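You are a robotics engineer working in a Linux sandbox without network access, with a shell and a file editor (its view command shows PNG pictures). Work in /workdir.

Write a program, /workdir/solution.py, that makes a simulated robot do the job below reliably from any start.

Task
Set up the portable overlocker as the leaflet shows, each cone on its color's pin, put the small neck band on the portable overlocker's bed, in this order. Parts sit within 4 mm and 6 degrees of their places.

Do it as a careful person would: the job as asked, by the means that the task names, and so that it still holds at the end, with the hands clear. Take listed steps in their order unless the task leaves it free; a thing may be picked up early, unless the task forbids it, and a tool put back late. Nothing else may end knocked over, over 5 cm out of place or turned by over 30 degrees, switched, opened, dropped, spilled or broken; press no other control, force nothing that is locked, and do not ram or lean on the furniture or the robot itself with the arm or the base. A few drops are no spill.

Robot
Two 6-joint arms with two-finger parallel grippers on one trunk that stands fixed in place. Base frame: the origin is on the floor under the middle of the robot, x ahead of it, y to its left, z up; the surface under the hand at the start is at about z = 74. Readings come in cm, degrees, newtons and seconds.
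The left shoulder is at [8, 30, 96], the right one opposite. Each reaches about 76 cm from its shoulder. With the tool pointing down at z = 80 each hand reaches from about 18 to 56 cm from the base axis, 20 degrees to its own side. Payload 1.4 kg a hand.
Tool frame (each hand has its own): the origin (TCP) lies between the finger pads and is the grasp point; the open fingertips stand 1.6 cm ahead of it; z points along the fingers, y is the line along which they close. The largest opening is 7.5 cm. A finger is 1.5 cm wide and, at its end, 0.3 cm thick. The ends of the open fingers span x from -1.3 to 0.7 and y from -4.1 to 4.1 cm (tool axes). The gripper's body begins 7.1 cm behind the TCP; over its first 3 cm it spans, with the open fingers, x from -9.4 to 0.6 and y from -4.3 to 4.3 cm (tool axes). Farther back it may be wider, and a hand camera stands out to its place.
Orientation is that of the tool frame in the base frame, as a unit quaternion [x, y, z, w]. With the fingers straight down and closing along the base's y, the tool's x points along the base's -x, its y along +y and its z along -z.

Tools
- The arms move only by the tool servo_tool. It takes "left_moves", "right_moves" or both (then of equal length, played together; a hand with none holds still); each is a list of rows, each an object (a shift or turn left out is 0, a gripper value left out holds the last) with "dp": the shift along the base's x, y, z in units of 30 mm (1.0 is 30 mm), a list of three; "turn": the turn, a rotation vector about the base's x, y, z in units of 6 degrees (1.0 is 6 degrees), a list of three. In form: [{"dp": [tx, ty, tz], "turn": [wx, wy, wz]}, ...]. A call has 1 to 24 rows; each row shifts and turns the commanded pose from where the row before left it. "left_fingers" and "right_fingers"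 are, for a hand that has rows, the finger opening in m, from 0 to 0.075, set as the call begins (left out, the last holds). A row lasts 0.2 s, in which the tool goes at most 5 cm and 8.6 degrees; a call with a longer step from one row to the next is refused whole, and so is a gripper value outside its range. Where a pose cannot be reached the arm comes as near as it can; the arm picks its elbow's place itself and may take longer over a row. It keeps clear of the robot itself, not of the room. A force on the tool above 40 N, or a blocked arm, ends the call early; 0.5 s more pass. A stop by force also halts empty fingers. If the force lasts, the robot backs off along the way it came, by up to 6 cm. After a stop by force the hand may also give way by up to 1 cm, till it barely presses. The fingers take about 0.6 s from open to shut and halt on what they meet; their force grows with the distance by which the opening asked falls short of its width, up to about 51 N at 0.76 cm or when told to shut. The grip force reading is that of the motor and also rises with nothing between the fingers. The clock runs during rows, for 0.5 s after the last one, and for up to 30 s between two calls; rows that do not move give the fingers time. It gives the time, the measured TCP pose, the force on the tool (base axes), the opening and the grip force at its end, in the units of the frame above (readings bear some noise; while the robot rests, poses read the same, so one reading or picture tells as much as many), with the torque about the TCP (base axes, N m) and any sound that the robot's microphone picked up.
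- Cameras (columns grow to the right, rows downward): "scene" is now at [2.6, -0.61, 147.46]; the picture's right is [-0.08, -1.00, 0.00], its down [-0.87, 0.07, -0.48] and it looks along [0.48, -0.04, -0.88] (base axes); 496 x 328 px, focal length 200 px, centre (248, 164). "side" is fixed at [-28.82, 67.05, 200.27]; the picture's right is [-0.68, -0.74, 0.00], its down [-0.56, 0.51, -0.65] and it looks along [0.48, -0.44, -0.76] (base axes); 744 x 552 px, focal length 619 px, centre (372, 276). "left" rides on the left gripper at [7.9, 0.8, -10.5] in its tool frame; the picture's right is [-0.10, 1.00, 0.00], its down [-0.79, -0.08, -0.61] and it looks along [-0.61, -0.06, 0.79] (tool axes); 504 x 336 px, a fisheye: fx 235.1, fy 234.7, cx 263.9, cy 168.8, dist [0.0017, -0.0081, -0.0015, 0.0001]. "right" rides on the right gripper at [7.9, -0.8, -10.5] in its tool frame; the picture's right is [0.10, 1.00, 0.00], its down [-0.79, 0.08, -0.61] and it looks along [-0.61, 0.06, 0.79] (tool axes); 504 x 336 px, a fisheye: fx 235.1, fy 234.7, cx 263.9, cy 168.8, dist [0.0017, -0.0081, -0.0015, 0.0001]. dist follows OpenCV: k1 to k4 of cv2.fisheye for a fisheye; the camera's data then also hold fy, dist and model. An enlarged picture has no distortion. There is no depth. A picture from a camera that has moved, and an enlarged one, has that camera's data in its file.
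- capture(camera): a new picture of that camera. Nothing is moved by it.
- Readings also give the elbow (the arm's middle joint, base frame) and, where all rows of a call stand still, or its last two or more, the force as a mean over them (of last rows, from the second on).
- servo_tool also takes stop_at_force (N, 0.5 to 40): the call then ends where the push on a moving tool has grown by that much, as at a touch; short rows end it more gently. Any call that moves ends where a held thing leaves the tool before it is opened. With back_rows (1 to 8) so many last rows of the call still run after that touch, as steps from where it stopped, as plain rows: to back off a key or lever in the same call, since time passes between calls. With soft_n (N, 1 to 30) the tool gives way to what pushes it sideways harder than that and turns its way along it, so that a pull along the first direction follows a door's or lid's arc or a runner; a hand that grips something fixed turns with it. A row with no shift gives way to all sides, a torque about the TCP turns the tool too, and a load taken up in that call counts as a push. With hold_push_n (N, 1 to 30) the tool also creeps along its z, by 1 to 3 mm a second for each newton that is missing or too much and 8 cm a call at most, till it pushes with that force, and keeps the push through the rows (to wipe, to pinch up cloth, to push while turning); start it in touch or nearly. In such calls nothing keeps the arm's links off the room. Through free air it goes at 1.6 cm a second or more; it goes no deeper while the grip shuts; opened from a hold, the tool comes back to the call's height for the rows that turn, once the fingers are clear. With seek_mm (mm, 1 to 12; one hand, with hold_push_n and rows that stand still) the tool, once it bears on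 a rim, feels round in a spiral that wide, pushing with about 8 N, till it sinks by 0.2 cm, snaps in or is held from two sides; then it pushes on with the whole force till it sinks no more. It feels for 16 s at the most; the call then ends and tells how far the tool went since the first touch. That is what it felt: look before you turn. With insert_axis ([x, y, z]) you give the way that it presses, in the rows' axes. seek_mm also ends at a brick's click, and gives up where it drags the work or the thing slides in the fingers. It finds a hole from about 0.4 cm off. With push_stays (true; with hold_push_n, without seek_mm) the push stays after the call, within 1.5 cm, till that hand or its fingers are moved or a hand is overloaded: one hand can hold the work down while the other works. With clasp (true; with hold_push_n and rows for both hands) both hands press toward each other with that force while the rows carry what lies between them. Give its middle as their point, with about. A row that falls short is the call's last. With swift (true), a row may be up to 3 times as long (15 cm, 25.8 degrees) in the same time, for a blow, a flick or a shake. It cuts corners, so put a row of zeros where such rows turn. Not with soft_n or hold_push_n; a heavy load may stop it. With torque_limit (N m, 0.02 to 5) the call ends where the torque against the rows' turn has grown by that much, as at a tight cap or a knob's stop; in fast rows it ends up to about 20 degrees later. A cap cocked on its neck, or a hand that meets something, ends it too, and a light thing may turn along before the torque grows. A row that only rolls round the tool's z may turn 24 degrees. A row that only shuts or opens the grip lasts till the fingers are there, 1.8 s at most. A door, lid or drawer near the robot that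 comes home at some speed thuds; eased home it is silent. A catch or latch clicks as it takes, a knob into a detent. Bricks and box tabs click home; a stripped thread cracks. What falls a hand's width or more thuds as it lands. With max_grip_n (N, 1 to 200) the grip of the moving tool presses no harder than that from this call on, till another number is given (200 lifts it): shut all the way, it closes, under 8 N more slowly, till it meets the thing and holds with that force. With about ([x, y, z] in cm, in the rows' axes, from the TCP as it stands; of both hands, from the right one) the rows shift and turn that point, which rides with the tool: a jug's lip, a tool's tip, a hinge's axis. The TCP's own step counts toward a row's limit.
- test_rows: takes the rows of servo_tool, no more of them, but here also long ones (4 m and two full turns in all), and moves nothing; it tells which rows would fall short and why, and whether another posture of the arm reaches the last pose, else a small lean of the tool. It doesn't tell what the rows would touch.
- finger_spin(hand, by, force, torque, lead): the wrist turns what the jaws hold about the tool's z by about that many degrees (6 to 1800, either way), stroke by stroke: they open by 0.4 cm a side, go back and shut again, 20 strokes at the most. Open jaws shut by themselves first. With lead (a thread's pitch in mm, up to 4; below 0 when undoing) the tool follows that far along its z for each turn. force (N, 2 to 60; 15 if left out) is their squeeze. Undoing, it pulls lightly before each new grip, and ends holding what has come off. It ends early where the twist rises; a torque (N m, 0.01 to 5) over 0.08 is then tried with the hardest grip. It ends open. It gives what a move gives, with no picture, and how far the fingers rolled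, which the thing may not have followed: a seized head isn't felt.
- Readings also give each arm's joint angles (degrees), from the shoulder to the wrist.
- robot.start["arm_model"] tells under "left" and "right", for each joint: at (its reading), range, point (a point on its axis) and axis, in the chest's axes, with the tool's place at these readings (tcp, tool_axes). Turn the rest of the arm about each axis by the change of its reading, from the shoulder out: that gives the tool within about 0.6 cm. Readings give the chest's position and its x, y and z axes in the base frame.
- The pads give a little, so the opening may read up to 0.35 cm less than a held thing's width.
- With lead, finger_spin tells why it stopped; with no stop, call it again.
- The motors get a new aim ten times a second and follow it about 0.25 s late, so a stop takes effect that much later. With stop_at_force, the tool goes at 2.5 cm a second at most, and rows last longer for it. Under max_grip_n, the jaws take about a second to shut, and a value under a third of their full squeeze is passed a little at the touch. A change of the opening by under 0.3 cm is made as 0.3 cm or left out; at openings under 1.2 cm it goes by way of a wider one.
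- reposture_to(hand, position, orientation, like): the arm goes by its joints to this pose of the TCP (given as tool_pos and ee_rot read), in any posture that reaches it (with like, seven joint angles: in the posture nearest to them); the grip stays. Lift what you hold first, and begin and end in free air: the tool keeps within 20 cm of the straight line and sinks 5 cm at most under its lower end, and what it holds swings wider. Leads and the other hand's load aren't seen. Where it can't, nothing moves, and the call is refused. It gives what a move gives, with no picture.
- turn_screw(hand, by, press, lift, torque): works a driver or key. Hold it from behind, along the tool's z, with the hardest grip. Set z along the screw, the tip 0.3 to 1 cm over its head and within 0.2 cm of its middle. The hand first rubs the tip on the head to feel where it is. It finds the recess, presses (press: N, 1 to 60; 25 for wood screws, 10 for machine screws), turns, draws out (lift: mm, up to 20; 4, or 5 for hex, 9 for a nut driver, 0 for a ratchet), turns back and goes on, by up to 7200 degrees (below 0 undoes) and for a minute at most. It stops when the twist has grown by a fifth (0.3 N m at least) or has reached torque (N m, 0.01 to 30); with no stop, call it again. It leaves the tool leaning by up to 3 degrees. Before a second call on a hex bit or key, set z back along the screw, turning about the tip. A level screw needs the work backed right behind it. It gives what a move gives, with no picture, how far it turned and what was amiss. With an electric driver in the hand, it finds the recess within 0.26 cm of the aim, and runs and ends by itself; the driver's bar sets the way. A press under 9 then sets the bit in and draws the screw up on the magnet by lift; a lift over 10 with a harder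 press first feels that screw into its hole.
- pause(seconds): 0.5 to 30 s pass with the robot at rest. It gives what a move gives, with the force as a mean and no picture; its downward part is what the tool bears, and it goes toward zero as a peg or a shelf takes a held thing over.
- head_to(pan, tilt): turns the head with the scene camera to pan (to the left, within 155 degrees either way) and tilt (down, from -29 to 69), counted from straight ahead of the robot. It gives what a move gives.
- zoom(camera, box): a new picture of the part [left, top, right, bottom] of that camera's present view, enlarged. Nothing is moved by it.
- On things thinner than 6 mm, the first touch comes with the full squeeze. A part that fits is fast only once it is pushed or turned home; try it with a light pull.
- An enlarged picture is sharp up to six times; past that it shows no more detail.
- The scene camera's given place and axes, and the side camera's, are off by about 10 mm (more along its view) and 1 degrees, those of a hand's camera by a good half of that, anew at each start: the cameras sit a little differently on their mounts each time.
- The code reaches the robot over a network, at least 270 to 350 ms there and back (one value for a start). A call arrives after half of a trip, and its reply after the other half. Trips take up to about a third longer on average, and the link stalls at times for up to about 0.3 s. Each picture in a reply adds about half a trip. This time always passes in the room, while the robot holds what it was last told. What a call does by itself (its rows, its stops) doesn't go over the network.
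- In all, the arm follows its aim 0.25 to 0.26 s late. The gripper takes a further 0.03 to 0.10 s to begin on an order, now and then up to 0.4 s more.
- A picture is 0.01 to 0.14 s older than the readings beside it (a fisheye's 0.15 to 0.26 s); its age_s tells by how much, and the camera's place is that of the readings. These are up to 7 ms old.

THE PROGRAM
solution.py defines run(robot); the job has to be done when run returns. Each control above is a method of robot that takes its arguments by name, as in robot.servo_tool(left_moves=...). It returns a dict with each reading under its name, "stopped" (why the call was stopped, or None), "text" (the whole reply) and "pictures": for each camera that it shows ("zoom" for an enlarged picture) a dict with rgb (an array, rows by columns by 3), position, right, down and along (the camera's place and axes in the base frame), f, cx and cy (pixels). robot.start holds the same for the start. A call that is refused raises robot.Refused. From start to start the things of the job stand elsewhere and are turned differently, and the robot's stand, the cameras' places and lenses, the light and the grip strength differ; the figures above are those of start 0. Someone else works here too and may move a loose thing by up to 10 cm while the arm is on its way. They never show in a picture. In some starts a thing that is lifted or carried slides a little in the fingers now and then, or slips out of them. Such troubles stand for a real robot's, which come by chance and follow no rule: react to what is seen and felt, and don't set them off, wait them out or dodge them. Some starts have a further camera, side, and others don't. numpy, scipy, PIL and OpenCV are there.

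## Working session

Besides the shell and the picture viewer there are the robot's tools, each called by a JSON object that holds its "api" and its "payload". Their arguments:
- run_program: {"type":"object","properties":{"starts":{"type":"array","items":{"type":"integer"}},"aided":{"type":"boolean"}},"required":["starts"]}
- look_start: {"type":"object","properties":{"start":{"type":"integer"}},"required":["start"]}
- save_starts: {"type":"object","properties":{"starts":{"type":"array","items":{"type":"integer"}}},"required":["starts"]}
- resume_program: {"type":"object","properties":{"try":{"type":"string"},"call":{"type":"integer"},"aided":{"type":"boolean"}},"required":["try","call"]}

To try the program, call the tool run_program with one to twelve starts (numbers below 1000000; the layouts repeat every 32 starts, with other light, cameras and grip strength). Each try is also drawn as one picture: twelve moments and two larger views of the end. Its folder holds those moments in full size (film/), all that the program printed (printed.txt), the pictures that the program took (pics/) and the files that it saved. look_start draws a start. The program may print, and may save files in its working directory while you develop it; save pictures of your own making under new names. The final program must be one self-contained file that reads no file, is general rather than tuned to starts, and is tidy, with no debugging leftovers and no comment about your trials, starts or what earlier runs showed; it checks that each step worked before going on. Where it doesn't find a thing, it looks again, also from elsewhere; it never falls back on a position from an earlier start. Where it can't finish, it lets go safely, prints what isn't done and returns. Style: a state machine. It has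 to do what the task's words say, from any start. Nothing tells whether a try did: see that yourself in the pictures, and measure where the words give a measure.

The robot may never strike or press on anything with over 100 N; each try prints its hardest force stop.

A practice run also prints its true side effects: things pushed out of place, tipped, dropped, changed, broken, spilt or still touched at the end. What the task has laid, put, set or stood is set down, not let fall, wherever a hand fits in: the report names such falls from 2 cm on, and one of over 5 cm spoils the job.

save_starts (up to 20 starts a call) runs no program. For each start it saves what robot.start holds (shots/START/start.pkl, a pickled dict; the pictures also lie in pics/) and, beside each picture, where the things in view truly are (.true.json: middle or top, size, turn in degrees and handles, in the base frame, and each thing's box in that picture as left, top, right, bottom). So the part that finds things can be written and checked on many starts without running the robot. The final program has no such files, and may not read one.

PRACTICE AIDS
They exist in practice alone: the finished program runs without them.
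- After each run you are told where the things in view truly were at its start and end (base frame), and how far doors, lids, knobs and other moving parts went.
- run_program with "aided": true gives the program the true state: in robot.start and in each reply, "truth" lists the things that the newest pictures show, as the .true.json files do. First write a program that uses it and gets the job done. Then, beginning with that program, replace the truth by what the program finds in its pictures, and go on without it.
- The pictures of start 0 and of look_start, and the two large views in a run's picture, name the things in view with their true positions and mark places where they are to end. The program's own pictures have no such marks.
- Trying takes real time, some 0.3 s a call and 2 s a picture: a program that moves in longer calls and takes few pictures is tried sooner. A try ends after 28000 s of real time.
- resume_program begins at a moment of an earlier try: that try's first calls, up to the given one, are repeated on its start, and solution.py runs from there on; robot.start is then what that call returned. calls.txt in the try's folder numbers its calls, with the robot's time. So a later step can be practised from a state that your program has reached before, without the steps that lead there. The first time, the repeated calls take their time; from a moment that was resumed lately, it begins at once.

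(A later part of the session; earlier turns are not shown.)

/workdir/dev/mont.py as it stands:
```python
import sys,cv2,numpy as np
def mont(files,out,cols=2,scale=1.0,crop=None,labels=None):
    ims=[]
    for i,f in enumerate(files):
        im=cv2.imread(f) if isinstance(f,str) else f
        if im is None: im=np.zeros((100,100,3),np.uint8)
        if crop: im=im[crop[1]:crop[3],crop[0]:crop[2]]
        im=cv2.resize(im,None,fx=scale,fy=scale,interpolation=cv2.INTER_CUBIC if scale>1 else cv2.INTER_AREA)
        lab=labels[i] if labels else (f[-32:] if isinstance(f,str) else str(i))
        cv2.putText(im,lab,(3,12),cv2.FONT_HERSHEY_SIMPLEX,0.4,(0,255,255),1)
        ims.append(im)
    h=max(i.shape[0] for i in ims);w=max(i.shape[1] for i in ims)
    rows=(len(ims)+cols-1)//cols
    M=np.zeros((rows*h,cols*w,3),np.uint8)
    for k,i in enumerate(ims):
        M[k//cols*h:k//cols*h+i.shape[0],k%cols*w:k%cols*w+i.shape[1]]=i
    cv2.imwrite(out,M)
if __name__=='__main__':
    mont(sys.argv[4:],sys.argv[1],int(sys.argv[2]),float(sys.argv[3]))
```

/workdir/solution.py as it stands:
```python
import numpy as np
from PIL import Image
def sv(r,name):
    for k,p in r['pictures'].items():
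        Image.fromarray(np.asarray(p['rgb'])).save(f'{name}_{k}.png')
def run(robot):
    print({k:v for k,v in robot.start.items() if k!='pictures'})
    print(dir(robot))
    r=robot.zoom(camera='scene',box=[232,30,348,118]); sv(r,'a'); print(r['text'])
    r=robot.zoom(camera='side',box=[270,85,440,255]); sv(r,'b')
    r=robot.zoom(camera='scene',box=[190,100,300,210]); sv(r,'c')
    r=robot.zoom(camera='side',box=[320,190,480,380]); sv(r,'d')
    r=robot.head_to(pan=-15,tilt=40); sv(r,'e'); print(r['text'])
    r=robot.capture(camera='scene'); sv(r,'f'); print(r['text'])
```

View /workdir/tmp/m1.png

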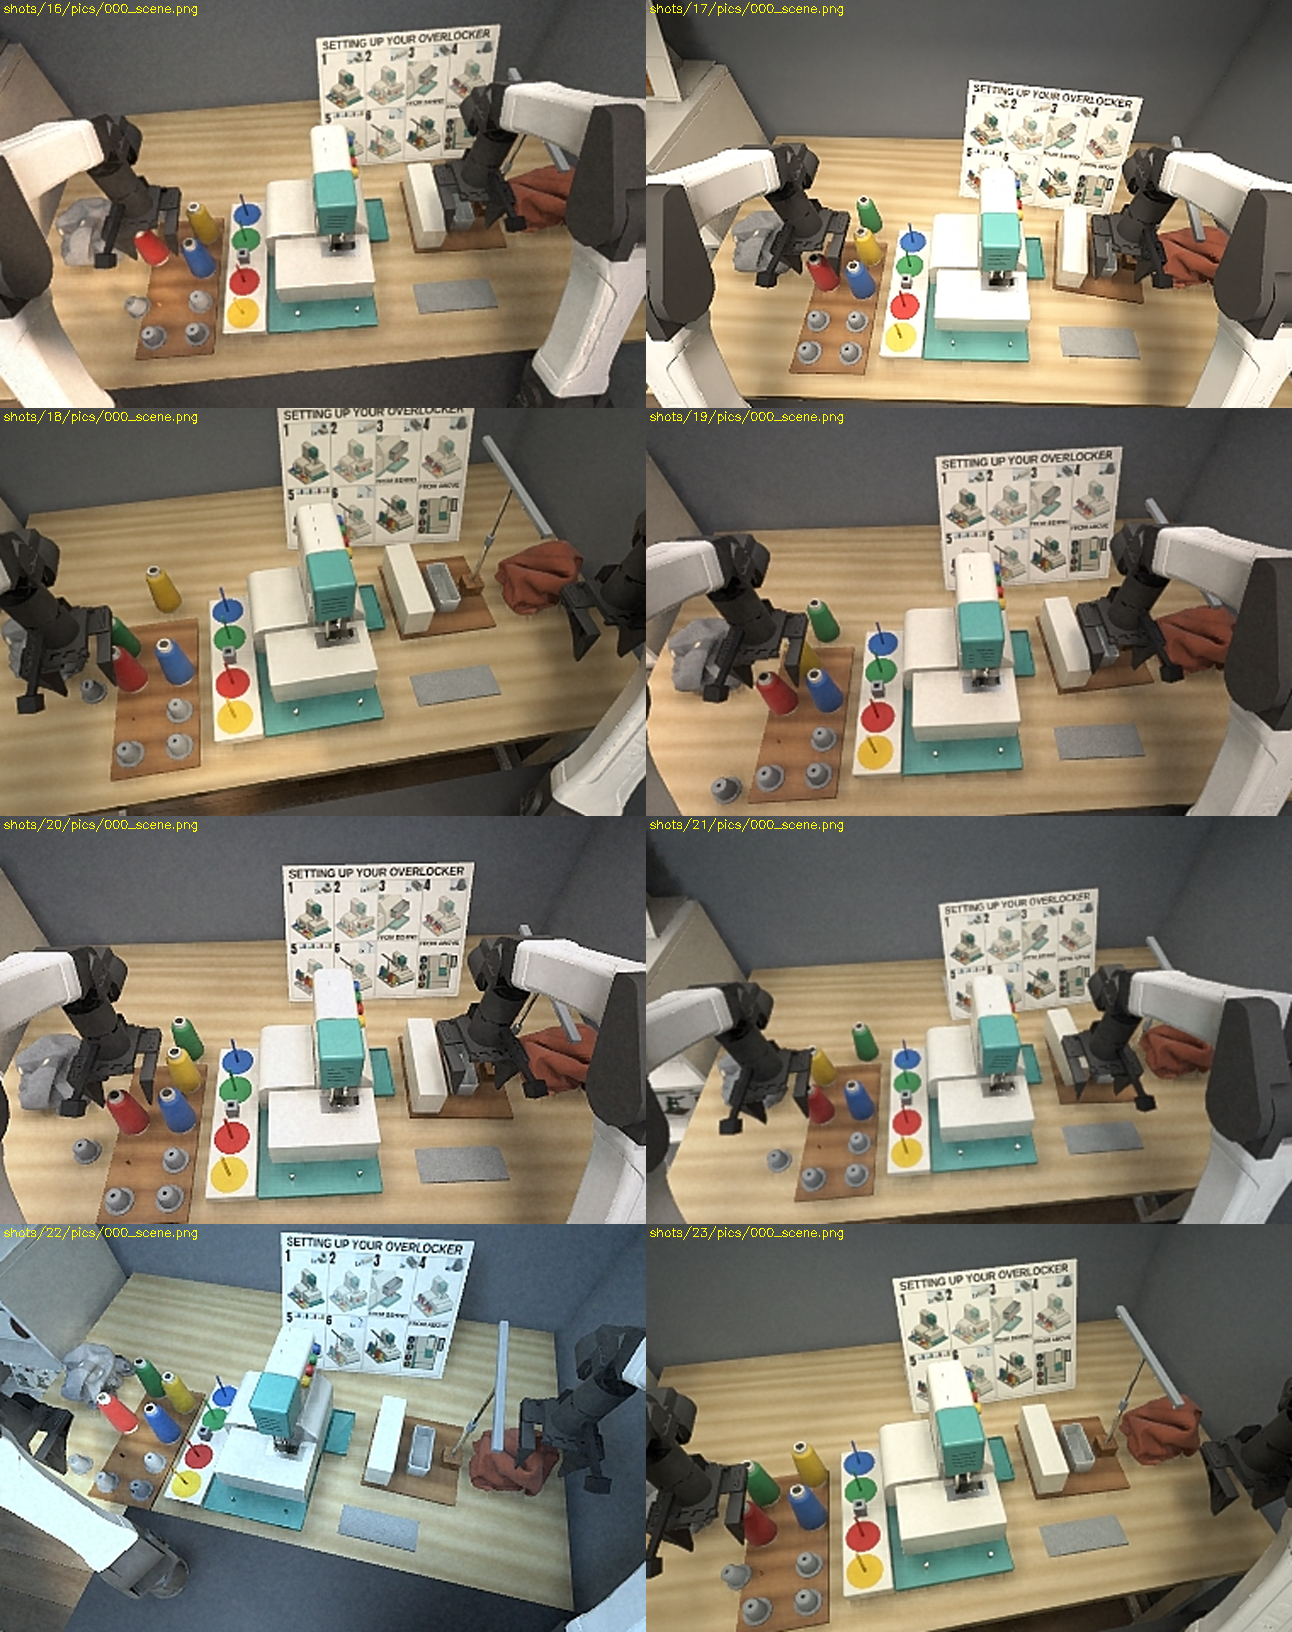

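View /workdir/tmp/m2.png

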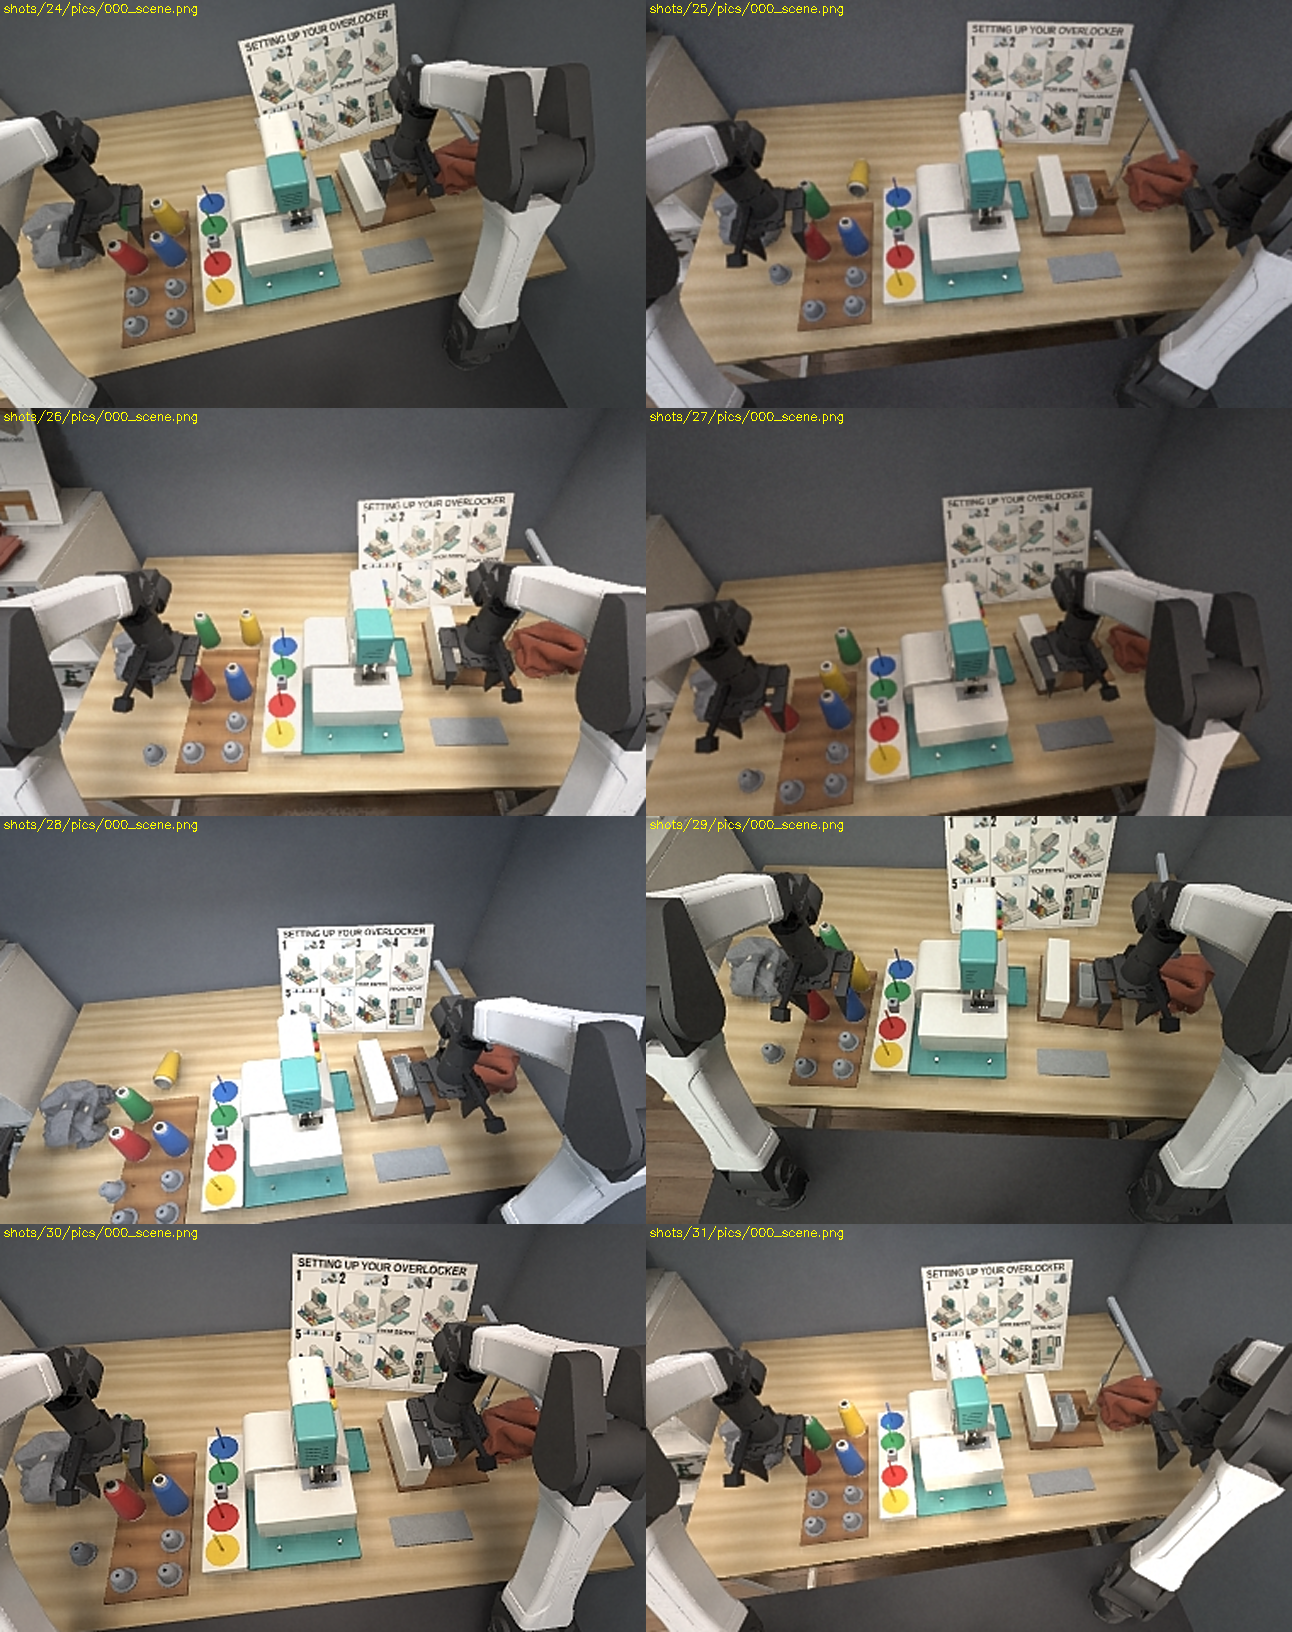

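```bash
cd /workdir; cat runs/001_start0/pics/001_zoom.json; echo; python3 - <<'E'
import pickle,numpy as np
for i in (0,5,22,7):
    s=pickle.load(open(f'shots/{i}/start.pkl','rb'))
    print(s.keys() if i==0 else '')
    for c in ('left','right','scene'):
        p=s['pictures'][c]; print(c,{k:v for k,v in p.items() if k not in('rgb',)})
    if i in(0,5):
        print(s['arm_model']['right']); print(s['right_tool_pos'],s['right_ee_rot'],s['right_joint angles'])
E
```

```text
{"position": [2.6, -0.61, 147.46], "right": [-0.0844, -0.9964, 0.0], "down": [-0.8749, 0.0741, -0.4786], "along": [0.4769, -0.0404, -0.878], "f": 746.3, "cx": 91.5, "cy": 499.5, "age_s": 0.121}
dict_keys(['stopped', 'text', 'clock', 'left_tool_pos', 'left_ee_rot', 'left_force', 'left_wrist_torque', 'left_opening', 'left_grasp_force', 'left_joint angles', 'left_elbow', 'right_tool_pos', 'right_ee_rot', 'right_force', 'right_wrist_torque', 'right_opening', 'right_grasp_force', 'right_joint angles', 'right_elbow', 'chest position', 'chest axes', 'head pan, tilt', 'pictures', 'arm_model'])
left {'position': array([31.9 , 30.82, 99.09]), 'right': array([0.1041, 0.9945, 0.006 ]), 'down': array([ 0.7904, -0.0864,  0.6064]), 'along': array([ 0.6036, -0.0584, -0.7951]), 'f': 235.1, 'cx': 263.9, 'cy': 168.8, 'fy': 234.7, 'dist': array([ 0.0017, -0.0081, -0.0015,  0.0001]), 'model': 'fisheye', 'age_s': 0.256}
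right {'position': array([ 31.82, -30.75,  98.98]), 'right': array([-0.1008,  0.9949,  0.0045]), 'down': array([0.7902, 0.0773, 0.608 ]), 'along': array([ 0.6045,  0.0649, -0.794 ]), 'f': 235.1, 'cx': 263.9, 'cy': 168.8, 'fy': 234.7, 'dist': array([ 0.0017, -0.0081, -0.0015,  0.0001]), 'model': 'fisheye', 'age_s': 0.188}
scene {'position': array([  2.6 ,  -0.61, 147.46]), 'right': array([-0.0844, -0.9964,  0.    ]), 'down': array([-0.8749,  0.0741, -0.4786]), 'along': array([ 0.4769, -0.0404, -0.878 ]), 'f': 200.2, 'cx': 248.0, 'cy': 164.0, 'age_s': 0.108}
{'at': [-0.01, 27.09, 0.0, 92.8, 60.42, 89.86, -0.24], 'range': [[-148.0, 173.0], [-88.0, 118.0], [0.0, 0.0], [2.0, 175.0], [-88.0, 88.0], [2.0, 178.0], [-118.0, 118.0]], 'point': [[6.0, -30.0, -4.09], [8.0, -30.0, 0.0], [8.0, -30.0, 0.0], [20.02, -30.0, 23.5], [44.25, -30.0, 16.5], [48.16, -30.01, 9.07], [44.2, -30.0, 5.57]], 'axis': [[0.0, 0.0, 1.0], [0.0002, 1.0, 0.0], [0.0, 0.0, 0.0], [0.0002, 1.0, 0.0], [0.0002, 1.0, 0.0], [-1.0, 0.0002, 0.0053], [-0.0053, 0.0024, -1.0]], 'slides': [False, False, False, False, False, False, False], 'tcp': [39.73, -29.99, -7.51], 'tool_axes': [[-1.0, -0.004, 0.0053], [-0.004, 1.0, 0.0024], [-0.0053, 0.0024, -1.0]]}
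[39.75, -29.99, 88.49] [-0.002, 1.0, 0.001, -0.003] [0.0, 27.1, 0.0, 92.8, 60.4, 89.9, -0.2]

left {'position': array([31.94, 30.87, 99.03]), 'right': array([1.035e-01, 9.946e-01, 5.000e-04]), 'down': array([ 0.79  , -0.0825,  0.6075]), 'along': array([ 0.6043, -0.0624, -0.7943]), 'f': 235.1, 'cx': 263.9, 'cy': 168.8, 'fy': 234.7, 'dist': array([ 0.0017, -0.0081, -0.0015,  0.0001]), 'model': 'fisheye', 'age_s': 0.224}
right {'position': array([ 14.68, -62.04,  98.9 ]), 'right': array([-0.0922,  0.9958,  0.003 ]), 'down': array([0.7941, 0.0717, 0.6036]), 'along': array([ 0.6008,  0.058 , -0.7972]), 'f': 235.1, 'cx': 263.9, 'cy': 168.8, 'fy': 234.7, 'dist': array([ 0.0017, -0.0081, -0.0015,  0.0001]), 'model': 'fisheye', 'age_s': 0.211}
scene {'position': array([  1.79,  -2.35, 147.11]), 'right': array([-0.3444, -0.9388,  0.    ]), 'down': array([-0.8459,  0.3103, -0.4338]), 'along': array([ 0.4073, -0.1494, -0.901 ]), 'f': 205.1, 'cx': 248.0, 'cy': 164.0, 'age_s': 0.034}
{'at': [-56.09, 26.47, 0.0, 94.06, 59.99, 90.36, -55.83], 'range': [[-148.0, 173.0], [-88.0, 118.0], [0.0, 0.0], [2.0, 175.0], [-88.0, 88.0], [2.0, 178.0], [-118.0, 118.0]], 'point': [[6.0, -30.0, -4.09], [7.12, -31.66, 0.0], [7.12, -31.66, 0.0], [13.68, -41.42, 23.63], [27.16, -61.47, 16.36], [29.32, -64.69, 8.92], [27.08, -61.4, 5.43]], 'axis': [[0.0, 0.0, 1.0], [0.8299, 0.5579, 0.0], [0.0, 0.0, 0.0], [0.8299, 0.5579, 0.0], [0.8299, 0.5579, 0.0], [-0.5579, 0.8299, 0.0091], [-0.0102, 0.0041, -0.9999]], 'slides': [False, False, False, False, False, False, False], 'tcp': [22.55, -61.32, -7.63], 'tool_axes': [[-0.9999, 0.0045, 0.0103], [0.0045, 1.0, 0.004], [-0.0102, 0.0041, -0.9999]]}
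[22.53, -61.32, 88.37] [0.003, 1.0, 0.002, -0.005] [-56.1, 26.5, 0.0, 94.1, 60.0, 90.4, -55.8]

left {'position': array([10.93, 63.24, 98.96]), 'right': array([0.0945, 0.9956, 0.0037]), 'down': array([ 0.7915, -0.0774,  0.6063]), 'along': array([ 0.6038, -0.0543, -0.7952]), 'f': 235.1, 'cx': 263.9, 'cy': 168.8, 'fy': 234.7, 'dist': array([ 0.0017, -0.0081, -0.0015,  0.0001]), 'model': 'fisheye', 'age_s': 0.201}
right {'position': array([ 32.02, -30.69,  98.83]), 'right': array([-0.1018,  0.9948,  0.0055]), 'down': array([0.7834, 0.0768, 0.6167]), 'along': array([ 0.613 ,  0.0671, -0.7872]), 'f': 235.1, 'cx': 263.9, 'cy': 168.8, 'fy': 234.7, 'dist': array([ 0.0017, -0.0081, -0.0015,  0.0001]), 'model': 'fisheye', 'age_s': 0.22}
scene {'position': array([  2.24,   1.57, 147.28]), 'right': array([ 0.2241, -0.9746,  0.    ]), 'down': array([-0.8675, -0.1995, -0.4557]), 'along': array([ 0.4441,  0.1021, -0.8901]), 'f': 202.0, 'cx': 248.0, 'cy': 164.0, 'age_s': 0.018}

left {'position': array([32.02, 30.92, 99.  ]), 'right': array([0.102 , 0.9947, 0.0095]), 'down': array([ 0.7836, -0.0863,  0.6152]), 'along': array([ 0.6128, -0.0553, -0.7883]), 'f': 235.1, 'cx': 263.9, 'cy': 168.8, 'fy': 234.7, 'dist': array([ 0.0017, -0.0081, -0.0015,  0.0001]), 'model': 'fisheye', 'age_s': 0.204}
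right {'position': array([ 31.94, -30.84,  98.87]), 'right': array([-0.104 ,  0.9946, -0.0062]), 'down': array([0.7827, 0.0857, 0.6165]), 'along': array([ 0.6137,  0.0593, -0.7874]), 'f': 235.1, 'cx': 263.9, 'cy': 168.8, 'fy': 234.7, 'dist': array([ 0.0017, -0.0081, -0.0015,  0.0001]), 'model': 'fisheye', 'age_s': 0.175}
scene {'position': array([  2.84,  -0.35, 147.67]), 'right': array([-0.0467, -0.9989,  0.    ]), 'down': array([-0.8636,  0.0404, -0.5026]), 'along': array([ 0.5021, -0.0235, -0.8645]), 'f': 189.5, 'cx': 248.0, 'cy': 164.0, 'age_s': 0.105}
```

```bash
cd /workdir; cat > dev/kin0.py <<'E'
import numpy as np, pickle, time
from scipy.spatial.transform import Rotation as Rot
SIDE={'left':1,'right':-1}
def rv(v): return Rot.from_rotvec(v).as_matrix()
def Rx(a): return rv([np.radians(a),0,0])
def Ry(a): return rv([0,np.radians(a),0])
def Rz(a): return rv([0,0,np.radians(a)])
DOWN=np.diag([-1.,1,-1])
def ori(yaw=0,tilt=0,roll=0): return Rz(yaw)@Ry(-tilt)@DOWN@Rz(roll)
def fk(hand,q):
    s=SIDE[hand]; q=np.asarray(q,float)
    if len(q)==7: q=q[[0,1,3,4,5,6]]
    B=Rz(-s*q[0]); r=B[:,0]; z=B[:,2]
    d=lambda a: np.sin(np.radians(a))*r+np.cos(np.radians(a))*z
    S=np.array([6,30*s,96.])+2*r
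    E=S+26.4*d(q[1]); P=E+25.224*d(q[1]+q[2]-13.76)
    th=q[1]+q[2]+q[3]; W=P+7.43*d(th)
    R=B@Ry(th-180)@DOWN@Rx(-s*(q[4]-90))@Rz(-s*q[5])
    return W+R@np.array([4.4,0,16.6]),R,(S,E,P,W)
LIM=np.array([[-148,173],[-88,118],[2,175],[-88,88],[2,178],[-118,118.]])
def ik(hand,p,R):
    s=SIDE[hand]; W=np.asarray(p,float)-R@np.array([4.4,0,16.6])
    v=W-np.array([6,30*s,96.]); phi=np.degrees(np.arctan2(v[1],v[0]))
    L=Rz(-phi)@R; zt=L[:,2]
    th=np.degrees(np.arctan2(zt[0],zt[2]))%360
    if th>300: th-=360
    M=(Ry(th-180)@DOWN).T@L
    psi=np.degrees(np.arctan2(M[1,2],M[2,2])); N=Rx(psi)@M; rho=np.degrees(np.arctan2(N[1,0],N[0,0]))
    a=np.hypot(v[0],v[1])-2-7.43*np.sin(np.radians(th)); b=v[2]-7.43*np.cos(np.radians(th))
    c=(a*a+b*b-26.4**2-25.224**2)/(2*26.4*25.224)
    if abs(c)>1: return None
    e=np.arccos(c); q2=np.degrees(np.arctan2(a,b)-np.arctan2(25.224*np.sin(e),26.4+25.224*np.cos(e)))
    q3=np.degrees(e)+13.76
    q=np.array([-s*phi,q2,q3,th-q2-q3,90+s*psi,-s*rho])
    if (q<LIM[:,0]).any() or (q>LIM[:,1]).any(): return None
    return q
class Ex:
    def __init__(s,robot):
        s.r=robot; s.last=robot.start; s.log=[]
        s.cmd={h:s.pose(h) for h in SIDE}; s.note('start',robot.start)
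    def pose(s,h): return np.array(s.last[h+'_tool_pos']),Rot.from_quat(s.last[h+'_ee_rot']).as_matrix()
    def note(s,tag,r):
        if 'left_tool_pos' in r: s.last=r
        d={k:v for k,v in s.last.items() if k not in('pictures','truth')}
        d['pictures']=r.get('pictures',{}); d['truth']=r.get('truth'); d['tag']=tag; d['cmd']=dict(s.cmd)
        s.log.append(d); return r
    def save(s): pickle.dump(s.log,open('log.pkl','wb'))
    def rows(s,h,p,R,v=2.5,w=6):
        p0,R0=s.cmd[h]; dp=np.asarray(p,float)-p0; dr=np.degrees(Rot.from_matrix(R@R0.T).as_rotvec())
        n=max(1,int(np.ceil(max(np.linalg.norm(dp)/v,np.linalg.norm(dr)/w))))
        s.cmd[h]=(np.asarray(p,float),R)
        return [{'dp':list(dp/n/3),'turn':list(dr/n/6)}]*n
    def go(s,h,p,R=None,v=2.5,w=6,still=1,grip=None,quiet=False,**kw):
        if R is None: R=s.cmd[h][1]
        if ik(h,p,R) is None: print('NO IK',h,p); return None
        rows=s.rows(h,p,R,v,w)+[{'dp':[0,0,0]}]*still
        if grip is not None: kw[h+'_fingers']=grip/100
        for i in range(0,len(rows),24):
            r=s.note('go',s.r.servo_tool(**{h+'_moves':rows[i:i+24]},**kw))
            if r['stopped']: print('STOP',r['stopped']); break
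        pm,Rm=s.pose(h)
        if not quiet: print(h,'t',r['clock'],'cmd',np.round(p,2),'err',np.round(pm-p,2),np.round(np.degrees(Rot.from_matrix(Rm@R.T).as_rotvec()),1),'F',r[h+'_force'],'open',r[h+'_opening'],r[h+'_grasp_force'],list(r['pictures']))
        return r
    def cap(s,c,tag=''): return s.note(tag,s.r.capture(camera=c))
    def px(s,c,p):
        pic=s.view[c]; v=np.asarray(p)-pic['position']
        return np.array([v@pic['right'],v@pic['down']])/(v@pic['along'])*pic['f']+[pic['cx'],pic['cy']]
    def zoom(s,c,p,mag,tag=''):
        if not hasattr(s,'view'): s.view=dict(s.r.start['pictures'])
        u=s.px(c,p); H,W=s.view[c]['rgb'].shape[:2]; w,h=W/mag/2,H/mag/2
        u=np.clip(u,[w,h],[W-w,H-h])
        return s.note(tag,s.r.zoom(camera=c,box=[float(u[0]-w),float(u[1]-h),float(u[0]+w),float(u[1]+h)]))
E
python3 - <<'E'
import sys; sys.path.insert(0,'/workdir/dev')
from kin0 import *
for i in (0,5,22):
    s=pickle.load(open(f'/workdir/shots/{i}/start.pkl','rb'))
    for h in SIDE:
        m=s['arm_model'][h]; p,R,_=fk(h,m['at'])
        print(np.round(p-m['tcp']-[0,0,96],3),np.round(np.degrees(Rot.from_matrix(R@np.array(m['tool_axes'])).as_rotvec()),2),np.round(ik(h,p,R)-np.array(m['at'])[[0,1,3,4,5,6]],3))
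for p,o in [((30,20,100),(0,0)),((35,14,95),(-20,20)),((45,14,95),(-20,30)),((52,14,95),(-20,45)),((25,14,95),(-30,0)),((22,45,102),(30,0)),((60,25,85),(0,30)),((70,19,77),(0,40)),((65,25,97),(0,50))]:
    print(p,o,ik('left',p,ori(*o)))
E
cat > dev/x1.py <<'E'
def run(robot):
    e=Ex(robot)
    try:
        r=e.go('left',[38,32,100]); print(r['text'])
        e.go('left',[38,32,100]); e.go('left',[38,32,100])
        e.go('left',[20,50,100],ori(50,0))
        e.go('right',[25,-30,95]); e.go('right',[15,-50,100],ori(-60,0))
        for c in('scene','side'):
            e.cap(c,c)
            e.zoom(c,[41,0,84],3.2,c+'_machine')
            for n,p in dict(near=[33,10,76],far=[50,10,76],bed=[32,-4,80],head=[45,-7,92],tray=[48,-14,76],ext=[51,-30,77],tree=[52,-41,82],treetop=[52,-41,98],hold=[30,30,76],cones=[48,28,80]).items():
                e.zoom(c,p,6,c+'_'+n)
        for p,o in [((30,24,98),(-20,0)),((33,16,95),(-20,20)),((43,15,95),(-20,30)),((52,14,96),(-20,45)),((25,14,93),(-30,0)),((25,14,93),(-80,0)),((25,14,93),(30,0)),((27,4,95),(-50,20)),((38,17,92),(-60,30))]:
            e.go('left',p,ori(*o),still=3)
            e.cap('left','hl')
            e.zoom('scene',np.array(p)+[0,0,3],5,'gl_scene'); e.zoom('side',np.array(p)+[0,0,3],6,'gl_side')
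        e.go('left',[30,24,98],ori(-20,0))
        for d in ([.2,0,0],[.2,0,0],[.2,0,0],[-.2,0,0],[-.2,0,0],[-.2,0,0],[-.2,0,0],[-.2,0,0],[0,.2,0],[0,.2,0],[0,.2,0],[0,.2,0],[0,-.2,0],[0,-.2,0],[0,-.2,0],[0,-.2,0],[0,-.2,0],[0,0,-.2],[0,0,-.2],[0,0,-.2],[0,0,-.2],[0,0,.2],[0,0,.2],[0,0,.2],[0,0,.2]):
            e.go('left',e.cmd['left'][0]+d,still=0)
        e.go('left',[20,50,100],ori(50,0))
        for p,o in [((28,-28,97),(0,10)),((38,-26,92),(0,20)),((40,-22,92),(30,30)),((30,-16,95),(40,30)),((25,-8,95),(40,20)),((30,-38,92),(-10,60))]:
            e.go('right',p,ori(*o),still=3)
            e.cap('right','hr')
            e.zoom('scene',np.array(p)+[0,0,3],5,'gr_scene')
        e.note('hz',robot.zoom(camera='right',box=[170,100,338,212]))
        print({k:v for k,v in e.log[-1]['pictures']['zoom'].items() if k!='rgb'}); print(e.log[-1]['text'][:300])
    finally: e.save()
E
cat dev/kin0.py dev/x1.py > solution.py
```

```text
[-0.001 -0.    -0.002] [ 0.   -0.    0.01] [ 0.  0. -0.  0.  0.  0.]
[-0.007  0.006  0.   ] [0.   0.01 0.  ] [-0.  0.  0. -0.  0. -0.]
[ 0.005 -0.003 -0.005] [0. 0. 0.] [ 0.  0. -0.  0.  0.  0.]
[-0.004 -0.007  0.001] [-0.  0. -0.] [ 0. -0.  0. -0.  0. -0.]
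[ 0.005  0.004 -0.004] [ 0.   -0.01 -0.  ] [-0. -0.  0. -0.  0. -0.]
[-0.003  0.001 -0.001] [-0. -0. -0.] [ 0.  0. -0.  0.  0.  0.]
(30, 20, 100) (0, 0) [19.39781245  6.41380511 93.26490227 80.32129261 90.         19.39781245]
(35, 14, 95) (-20, 20) [ 29.3187743    4.49424042 106.60541     49.14374547  93.17479968
   8.76578469]
(45, 14, 95) (-20, 30) [22.58099091 15.30862305 96.31501642 38.40153484 91.29016808  2.23558163]
(52, 14, 95) (-20, 45) [19.00229509 18.35358104 99.05877595 17.59198654 89.29453392 -0.70551956]
(25, 14, 95) (-30, 0) [ 38.58558786   4.71861858 106.51418719  68.76719423  90.
   8.58558786]
(22, 45, 102) (30, 0) [-40.96536243  -1.57275899  97.03573245  84.53702654  90.
 -10.96536243]
(60, 25, 85) (0, 30) [ 5.76667255 47.63605493 69.34882485 33.14083347 92.87968298  4.99829858]
(70, 19, 77) (0, 40) [10.97913581 79.33873864 30.34814147 30.83342818 97.0317814   8.45311239]
(65, 25, 97) (0, 50) [ 5.81315464 38.61226451 66.95929602 24.57396247 94.44997118  3.74415948]
```

{"api": "run_program", "payload": {"starts": [0], "aided": true}}

```text
start 0: the program ran to its end; ended at 121 s after 112 calls; force stops 0; side effects: none; picture: runs/004_start0/film.png
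truly, at the start (base frame, cm): cone holder middle [27.5, 32.8, 76.5], turned 90.0 degrees; thread cone middle [51.5, 24.0, 80.4], turned 90.0 degrees; cone holder middle [27.5, 24.2, 76.5], turned 90.0 degrees; thread cone middle [42.5, 33.0, 80.4], turned 90.0 degrees; cone holder middle [25.2, 41.8, 75.7], turned 60.0 degrees; thread cone middle [56.0, 32.2, 80.4], turned -167.0 degrees; cone holder middle [34.5, 24.2, 76.5], turned 90.0 degrees; thread cone middle [42.5, 24.0, 80.4], turned 90.0 degrees; thread tree middle [52.1, -41.1, 89.0], turned 4.0 degrees; bed extension middle [51.0, -26.2, 78.4], turned -86.0 degrees; trim catcher middle [51.6, -34.4, 76.8], turned 4.0 degrees; small neck band middle [31.5, -29.3, 74.2], its own corners [[28.0, -37.2, 74.1], [34.6, -37.3, 74.1], [34.9, -37.2, 74.2], [28.3, -37.2, 74.3]], 55% lying open; portable overlocker's bed top [31.7, -3.3, 83.5], turned 0.0 degrees; cone board middle [40.0, 28.5, 75.1], turned -90.0 degrees; fittings board middle [51.5, -33.4, 76.0], turned -86.0 degrees; grey cardigan middle [54.5, 50.9, 76.8], its own corners (two of the hem, then the upper outer ends) [[55.3, 58.3, 74.3], [61.5, 43.0, 74.3], [54.4, 45.4, 74.5], [48.8, 51.1, 74.2]], the middle of its top edge [60.3, 53.6, 74.2], 16% lying open
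truly, at the end (base frame, cm): cone holder middle [27.5, 32.8, 76.5], turned 90.0 degrees; thread cone middle [51.5, 24.0, 80.4], turned 90.0 degrees; cone holder middle [27.5, 24.2, 76.5], turned 90.0 degrees; thread cone middle [42.5, 33.0, 80.4], turned 90.0 degrees; cone holder middle [25.2, 41.8, 75.7], turned 60.0 degrees; thread cone middle [56.0, 32.2, 80.4], turned -167.0 degrees; cone holder middle [34.5, 24.2, 76.5], turned 90.0 degrees; thread cone middle [42.5, 24.0, 80.4], turned 90.0 degrees; thread tree middle [52.1, -41.1, 89.0], turned 4.0 degrees; bed extension middle [51.0, -26.2, 78.4], turned -86.0 degrees; trim catcher middle [51.6, -34.4, 76.8], turned 4.0 degrees; small neck band middle [31.5, -29.3, 74.2], its own corners [[28.0, -37.2, 74.1], [34.6, -37.3, 74.1], [34.9, -37.2, 74.2], [28.3, -37.2, 74.3]], 55% lying open; portable overlocker's bed top [31.7, -3.3, 83.5], turned 0.0 degrees; fittings board middle [51.5, -33.4, 76.0], turned -86.0 degrees; portable overlocker middle [43.5, -0.5, 86.7], turned 0.0 degrees; cone board middle [40.0, 28.5, 75.1], turned -90.0 degrees
open 7.5 0.1 []
left t 85.6 cmd [29.6 24.2 98. ] err [-0.22  0.07 -0.08] [-0.2  0.4 -0. ] F [-2.3, 0.5, -1.5] open 7.5 0.0 []
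left t 86.7 cmd [29.6 24.  98. ] err [-0.15  0.12 -0.09] [-0.2  0.4 -0. ] F [-3.5, 1.4, -2.0] open 7.5 0.0 []
left t 87.7 cmd [29.6 23.8 98. ] err [-0.19  0.14 -0.08] [-0.2  0.4 -0. ] F [-2.8, 1.8, -1.3] open 7.5 0.1 []
left t 88.8 cmd [29.6 23.8 97.8] err [-0.15  0.12  0.08] [-0.2  0.4 -0. ] F [-0.9, 0.2, 0.9] open 7.5 0.0 []
left t 89.8 cmd [29.6 23.8 97.6] err [-0.17  0.08  0.1 ] [-0.2  0.4 -0. ] F [2.7, -0.1, 1.6] open 7.5 0.1 []
left t 90.8 cmd [29.6 23.8 97.4] err [-0.09  0.07  0.12] [-0.2  0.3 -0. ] F [0.3, 0.7, 1.3] open 7.5 0.1 []
left t 91.8 cmd [29.6 23.8 97.2] err [-0.2   0.09  0.04] [-0.1  0.5 -0. ] F [0.8, 0.8, 1.4] open 7.5 0.0 []
left t 92.8 cmd [29.6 23.8 97.4] err [-0.08  0.04 -0.04] [-0.1  0.2 -0. ] F [-1.2, 1.8, -0.4] open 7.5 0.0 []
left t 93.8 cmd [29.6 23.8 97.6] err [-0.07  0.07 -0.07] [-0.2  0.2 -0. ] F [-0.9, 0.1, -0.9] open 7.5 0.0 []
left t 94.9 cmd [29.6 23.8 97.8] err [-0.03  0.08 -0.16] [-0.2  0.2  0.1] F [-1.5, 0.2, -1.8] open 7.5 0.1 []
left t 96.1 cmd [29.6 23.8 98. ] err [-0.03  0.05 -0.06] [-0.2  0.2  0.1] F [-1.5, 0.7, -1.4] open 7.5 0.0 []
left t 99.6 cmd [ 20  50 100] err [-0.11 -0.11  0.  ] [ 0.3 -0.  -0.5] F [-2.1, -2.3, -1.2] open 7.5 0.1 []
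right t 103.2 cmd [ 28 -28  97] err [-0.11  0.07 -0.07] [0.2 0.2 0.1] F [1.5, -0.5, 1.1] open 7.5 0.2 []
right t 106.5 cmd [ 38 -26  92] err [-0.19 -0.02 -0.08] [-0.   0.4  0.1] F [-3.2, -1.3, -1.6] open 7.5 0.0 []
right t 110.1 cmd [ 40 -22  92] err [-0.12 -0.12 -0.08] [-0.3  0.1 -0.7] F [2.1, 0.7, 1.0] open 7.5 0.0 []
right t 113.5 cmd [ 30 -16  95] err [0.09 0.09 0.1 ] [ 0.1 -0.5  0.4] F [1.9, 1.0, 1.6] open 7.5 0.1 []
right t 116.6 cmd [25 -8 95] err [-0.19  0.13  0.04] [ 0.4 -0.3  0.3] F [-2.0, -2.2, -1.6] open 7.5 0.1 []
right t 119.8 cmd [ 30 -38  92] err [-2.75 15.17  1.62] [-5.6 20.5 24.2] F [2.0, 1.1, 2.3] open 7.5 0.0 []
{'position': array([ 15.06, -26.63,  96.71]), 'right': array([-0.3325,  0.9325, -0.1416]), 'down': array([0.169 , 0.2066, 0.9637]), 'along': array([ 0.9278,  0.2965, -0.2262]), 'f': 653.0, 'cx': 284.3, 'cy': 291.9, 'age_s': 0.174}
clock: 119.8
left_tool_pos: [19.92, 50.01, 100.04]
left_ee_rot: [-0.422, 0.907, 0.0, 0.0]
left_force: [-0.2, -1.1, -0.3]
left_wrist_torque: [0.03, -0.03, -0.01]
left_opening: 7.5
left_grasp_force: 0.1
left_joint angles: [-54.4, 3.5, 0.0, 96.3, 80.2, 90.0, -4.5]
left_elbow: [8.09, 32.89, 122.4]
right
```

```bash
cd /workdir; cat runs/002_start0/printed.txt | cut -c1-200
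```

```text
cat: runs/002_start0/printed.txt: No such file or directory
```

```bash
cd /workdir; cat runs/004_start0/printed.txt | grep -v -e '^left_' -e '^right_' | cut -c1-140 | head -34; python3 - <<'E'
import pickle,sys,cv2
sys.path.insert(0,'dev')
from mont import *
L=pickle.load(open('runs/004_start0/log.pkl','rb'))
P=[(i,d['tag'],list(d['pictures'].values())[0]) for i,d in enumerate(L) if d['pictures'] and i]
def m(sel,out,cols,sc): 
    Q=[p for p in P if sel(p[1])]
    mont([p[2]['rgb'][...,::-1].copy() for p in Q],out,cols,sc,labels=[f'{p[0]} {p[1]}' for p in Q])
m(lambda t:t.startswith('scene'),'tmp/m1.png',3,1)
m(lambda t:t in('hl','hr','hz'),'tmp/m2.png',3,1)
m(lambda t:t in('side_machine','side_tree','side_treetop','side_hold','side_cones','side_near'),'tmp/m3.png',2,1)
m(lambda t:t in('gl_side',),'tmp/m4.png',3,.7)
E
```

```text
left t 1.9 cmd [ 38  32 100] err [-0.01 -0.03 -0.21] [0.  0.1 0.2] F [1.0, -0.9, -1.6] open 7.5 0.0 []
clock: 1.9
left joints allow a turn about the tool's z of: [120.0, -120.0]
chest position: [0.0, 0.0, 96.0]
chest axes: [[1.0, 0.0, 0.0], [0.0, 1.0, 0.0], [0.0, 0.0, 1.0]]
head pan, tilt: [-4.8, 61.4]
left t 3.2 cmd [ 38  32 100] err [-0.01 -0.02 -0.21] [0.  0.1 0.2] F [0.2, -1.3, -1.1] open 7.5 0.0 []
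left t 4.4 cmd [ 38  32 100] err [ 0.   -0.02 -0.2 ] [ 0.  -0.   0.2] F [0.4, -0.4, -1.2] open 7.5 0.1 []
left t 7.6 cmd [ 20  50 100] err [-0.03 -0.07  0.06] [0.  0.3 0.1] F [-2.1, -1.9, -2.1] open 7.5 0.0 []
right t 10.0 cmd [ 25 -30  95] err [ 0.11 -0.1  -0.03] [ 0.  -0.2 -0. ] F [1.2, -1.1, -0.1] open 7.5 0.0 []
right t 13.3 cmd [ 15 -50 100] err [-0.05  0.04 -0.07] [-0.3  0.2  0.3] F [-1.1, 2.0, -1.8] open 7.5 0.1 []
left t 28.4 cmd [30 24 98] err [-0.32  0.04 -0.14] [-0.4  0.2  0.2] F [-2.3, 0.5, -1.8] open 7.5 0.1 []
left t 32.0 cmd [33 16 95] err [-0.19  0.01 -0.2 ] [-0.3  0.6 -0.3] F [3.9, -1.0, 1.6] open 7.5 0.1 []
left t 35.9 cmd [43 15 95] err [-0.32 -0.03 -0.13] [0.2 0.7 0.1] F [-2.6, 1.1, -1.3] open 7.5 0.0 []
left t 39.5 cmd [52 14 96] err [-0.33  0.02 -0.04] [0.1 0.5 0.2] F [-3.9, 0.7, -0.7] open 7.5 0.0 []
left t 44.5 cmd [25 14 93] err [0.09 0.   0.07] [-0.2 -0.3 -0.1] F [3.3, -2.1, 1.1] open 7.5 0.1 []
left t 49.2 cmd [25 14 93] err [-0.02 -0.04 -0.03] [0.2 0.1 0.6] F [1.5, -2.1, -0.3] open 7.5 0.0 []
left t 55.9 cmd [25 14 93] err [-0.03 -0.01 -0.1 ] [-0.1  0.2 -0.3] F [2.1, -2.4, 0.7] open 7.5 0.0 []
left t 61.6 cmd [27  4 95] err [-0.07  0.08 -0.13] [-0.  -0.   0.4] F [-0.9, 3.6, -1.4] open 7.5 0.1 []
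left t 65.9 cmd [38 17 92] err [-0.32  0.15 -0.06] [0.3 0.5 0.8] F [-1.9, -0.1, -0.1] open 7.5 0.0 []
left t 70.2 cmd [30 24 98] err [-0.08 -0.03  0.08] [-0.2 -0.1 -0.1] F [-3.3, 0.9, -1.6] open 7.5 0.0 []
left t 71.2 cmd [30.2 24.  98. ] err [-0.14  0.02  0.04] [-0.2  0.2 -0. ] F [-4.3, 0.0, -1.8] open 7.5 0.2 []
left t 72.2 cmd [30.4 24.  98. ] err [-0.2   0.02 -0.06] [-0.2  0.4  0.1] F [-3.1, 0.1, -1.1] open 7.5 0.0 []
left t 73.2 cmd [30.6 24.  98. ] err [-0.2   0.01 -0.08] [-0.2  0.3  0.2] F [-3.2, 0.2, -1.4] open 7.5 0.0 []
left t 74.2 cmd [30.4 24.  98. ] err [-0.08 -0.03 -0.11] [-0.2  0.4  0.1] F [3.1, 0.1, 1.2] open 7.5 0.1 []
left t 75.2 cmd [30.2 24.  98. ] err [-0.13  0.06 -0.11] [-0.1  0.5  0.1] F [3.4, 0.6, 1.0] open 7.5 0.1 []
left t 76.3 cmd [30. 24. 98.] err [-0.09  0.02 -0.04] [-0.2  0.4 -0. ] F [2.6, 0.1, 0.3] open 7.5 0.0 []
left t 77.3 cmd [29.8 24.  98. ] err [-0.1   0.06 -0.04] [-0.2  0.4 -0. ] F [2.8, -0.3, 1.4] open 7.5 0.1 []
left t 78.3 cmd [29.6 24.  98. ] err [-0.08  0.03 -0.09] [-0.1  0.5 -0. ] F [2.3, -0.5, 1.6] open 7.5 0.0 []
left t 79.4 cmd [29.6 24.2 98. ] err [-0.09 -0.02 -0.09] [-0.1  0.5  0.3] F [2.7, -2.0, 0.4] open 7.5 0.1 []
left t 80.4 cmd [29.6 24.4 98. ] err [-0.11 -0.05 -0.08] [-0.1  0.5  0.4] F [3.0, -1.7, 1.1] open 7.5 0.1 []
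left t 81.4 cmd [29.6 24.6 98. ] err [-0.16 -0.07 -0.12] [-0.1  0.5  0.4] F [3.1, -1.8, 1.7] open 7.5 0.0 []
left t 82.5 cmd [29.6 24.8 98. ] err [-0.12 -0.06 -0.11] [-0.1  0.5  0.4] F [2.4, -1.0, 0.7] open 7.5 0.1 []
left t 83.6 cmd [29.6 24.6 98. ] err [-0.19  0.01 -0.14] [-0.1  0.6  0.2] F [-0.7, 0.4, 0.0] open 7.5 0.0 []
```

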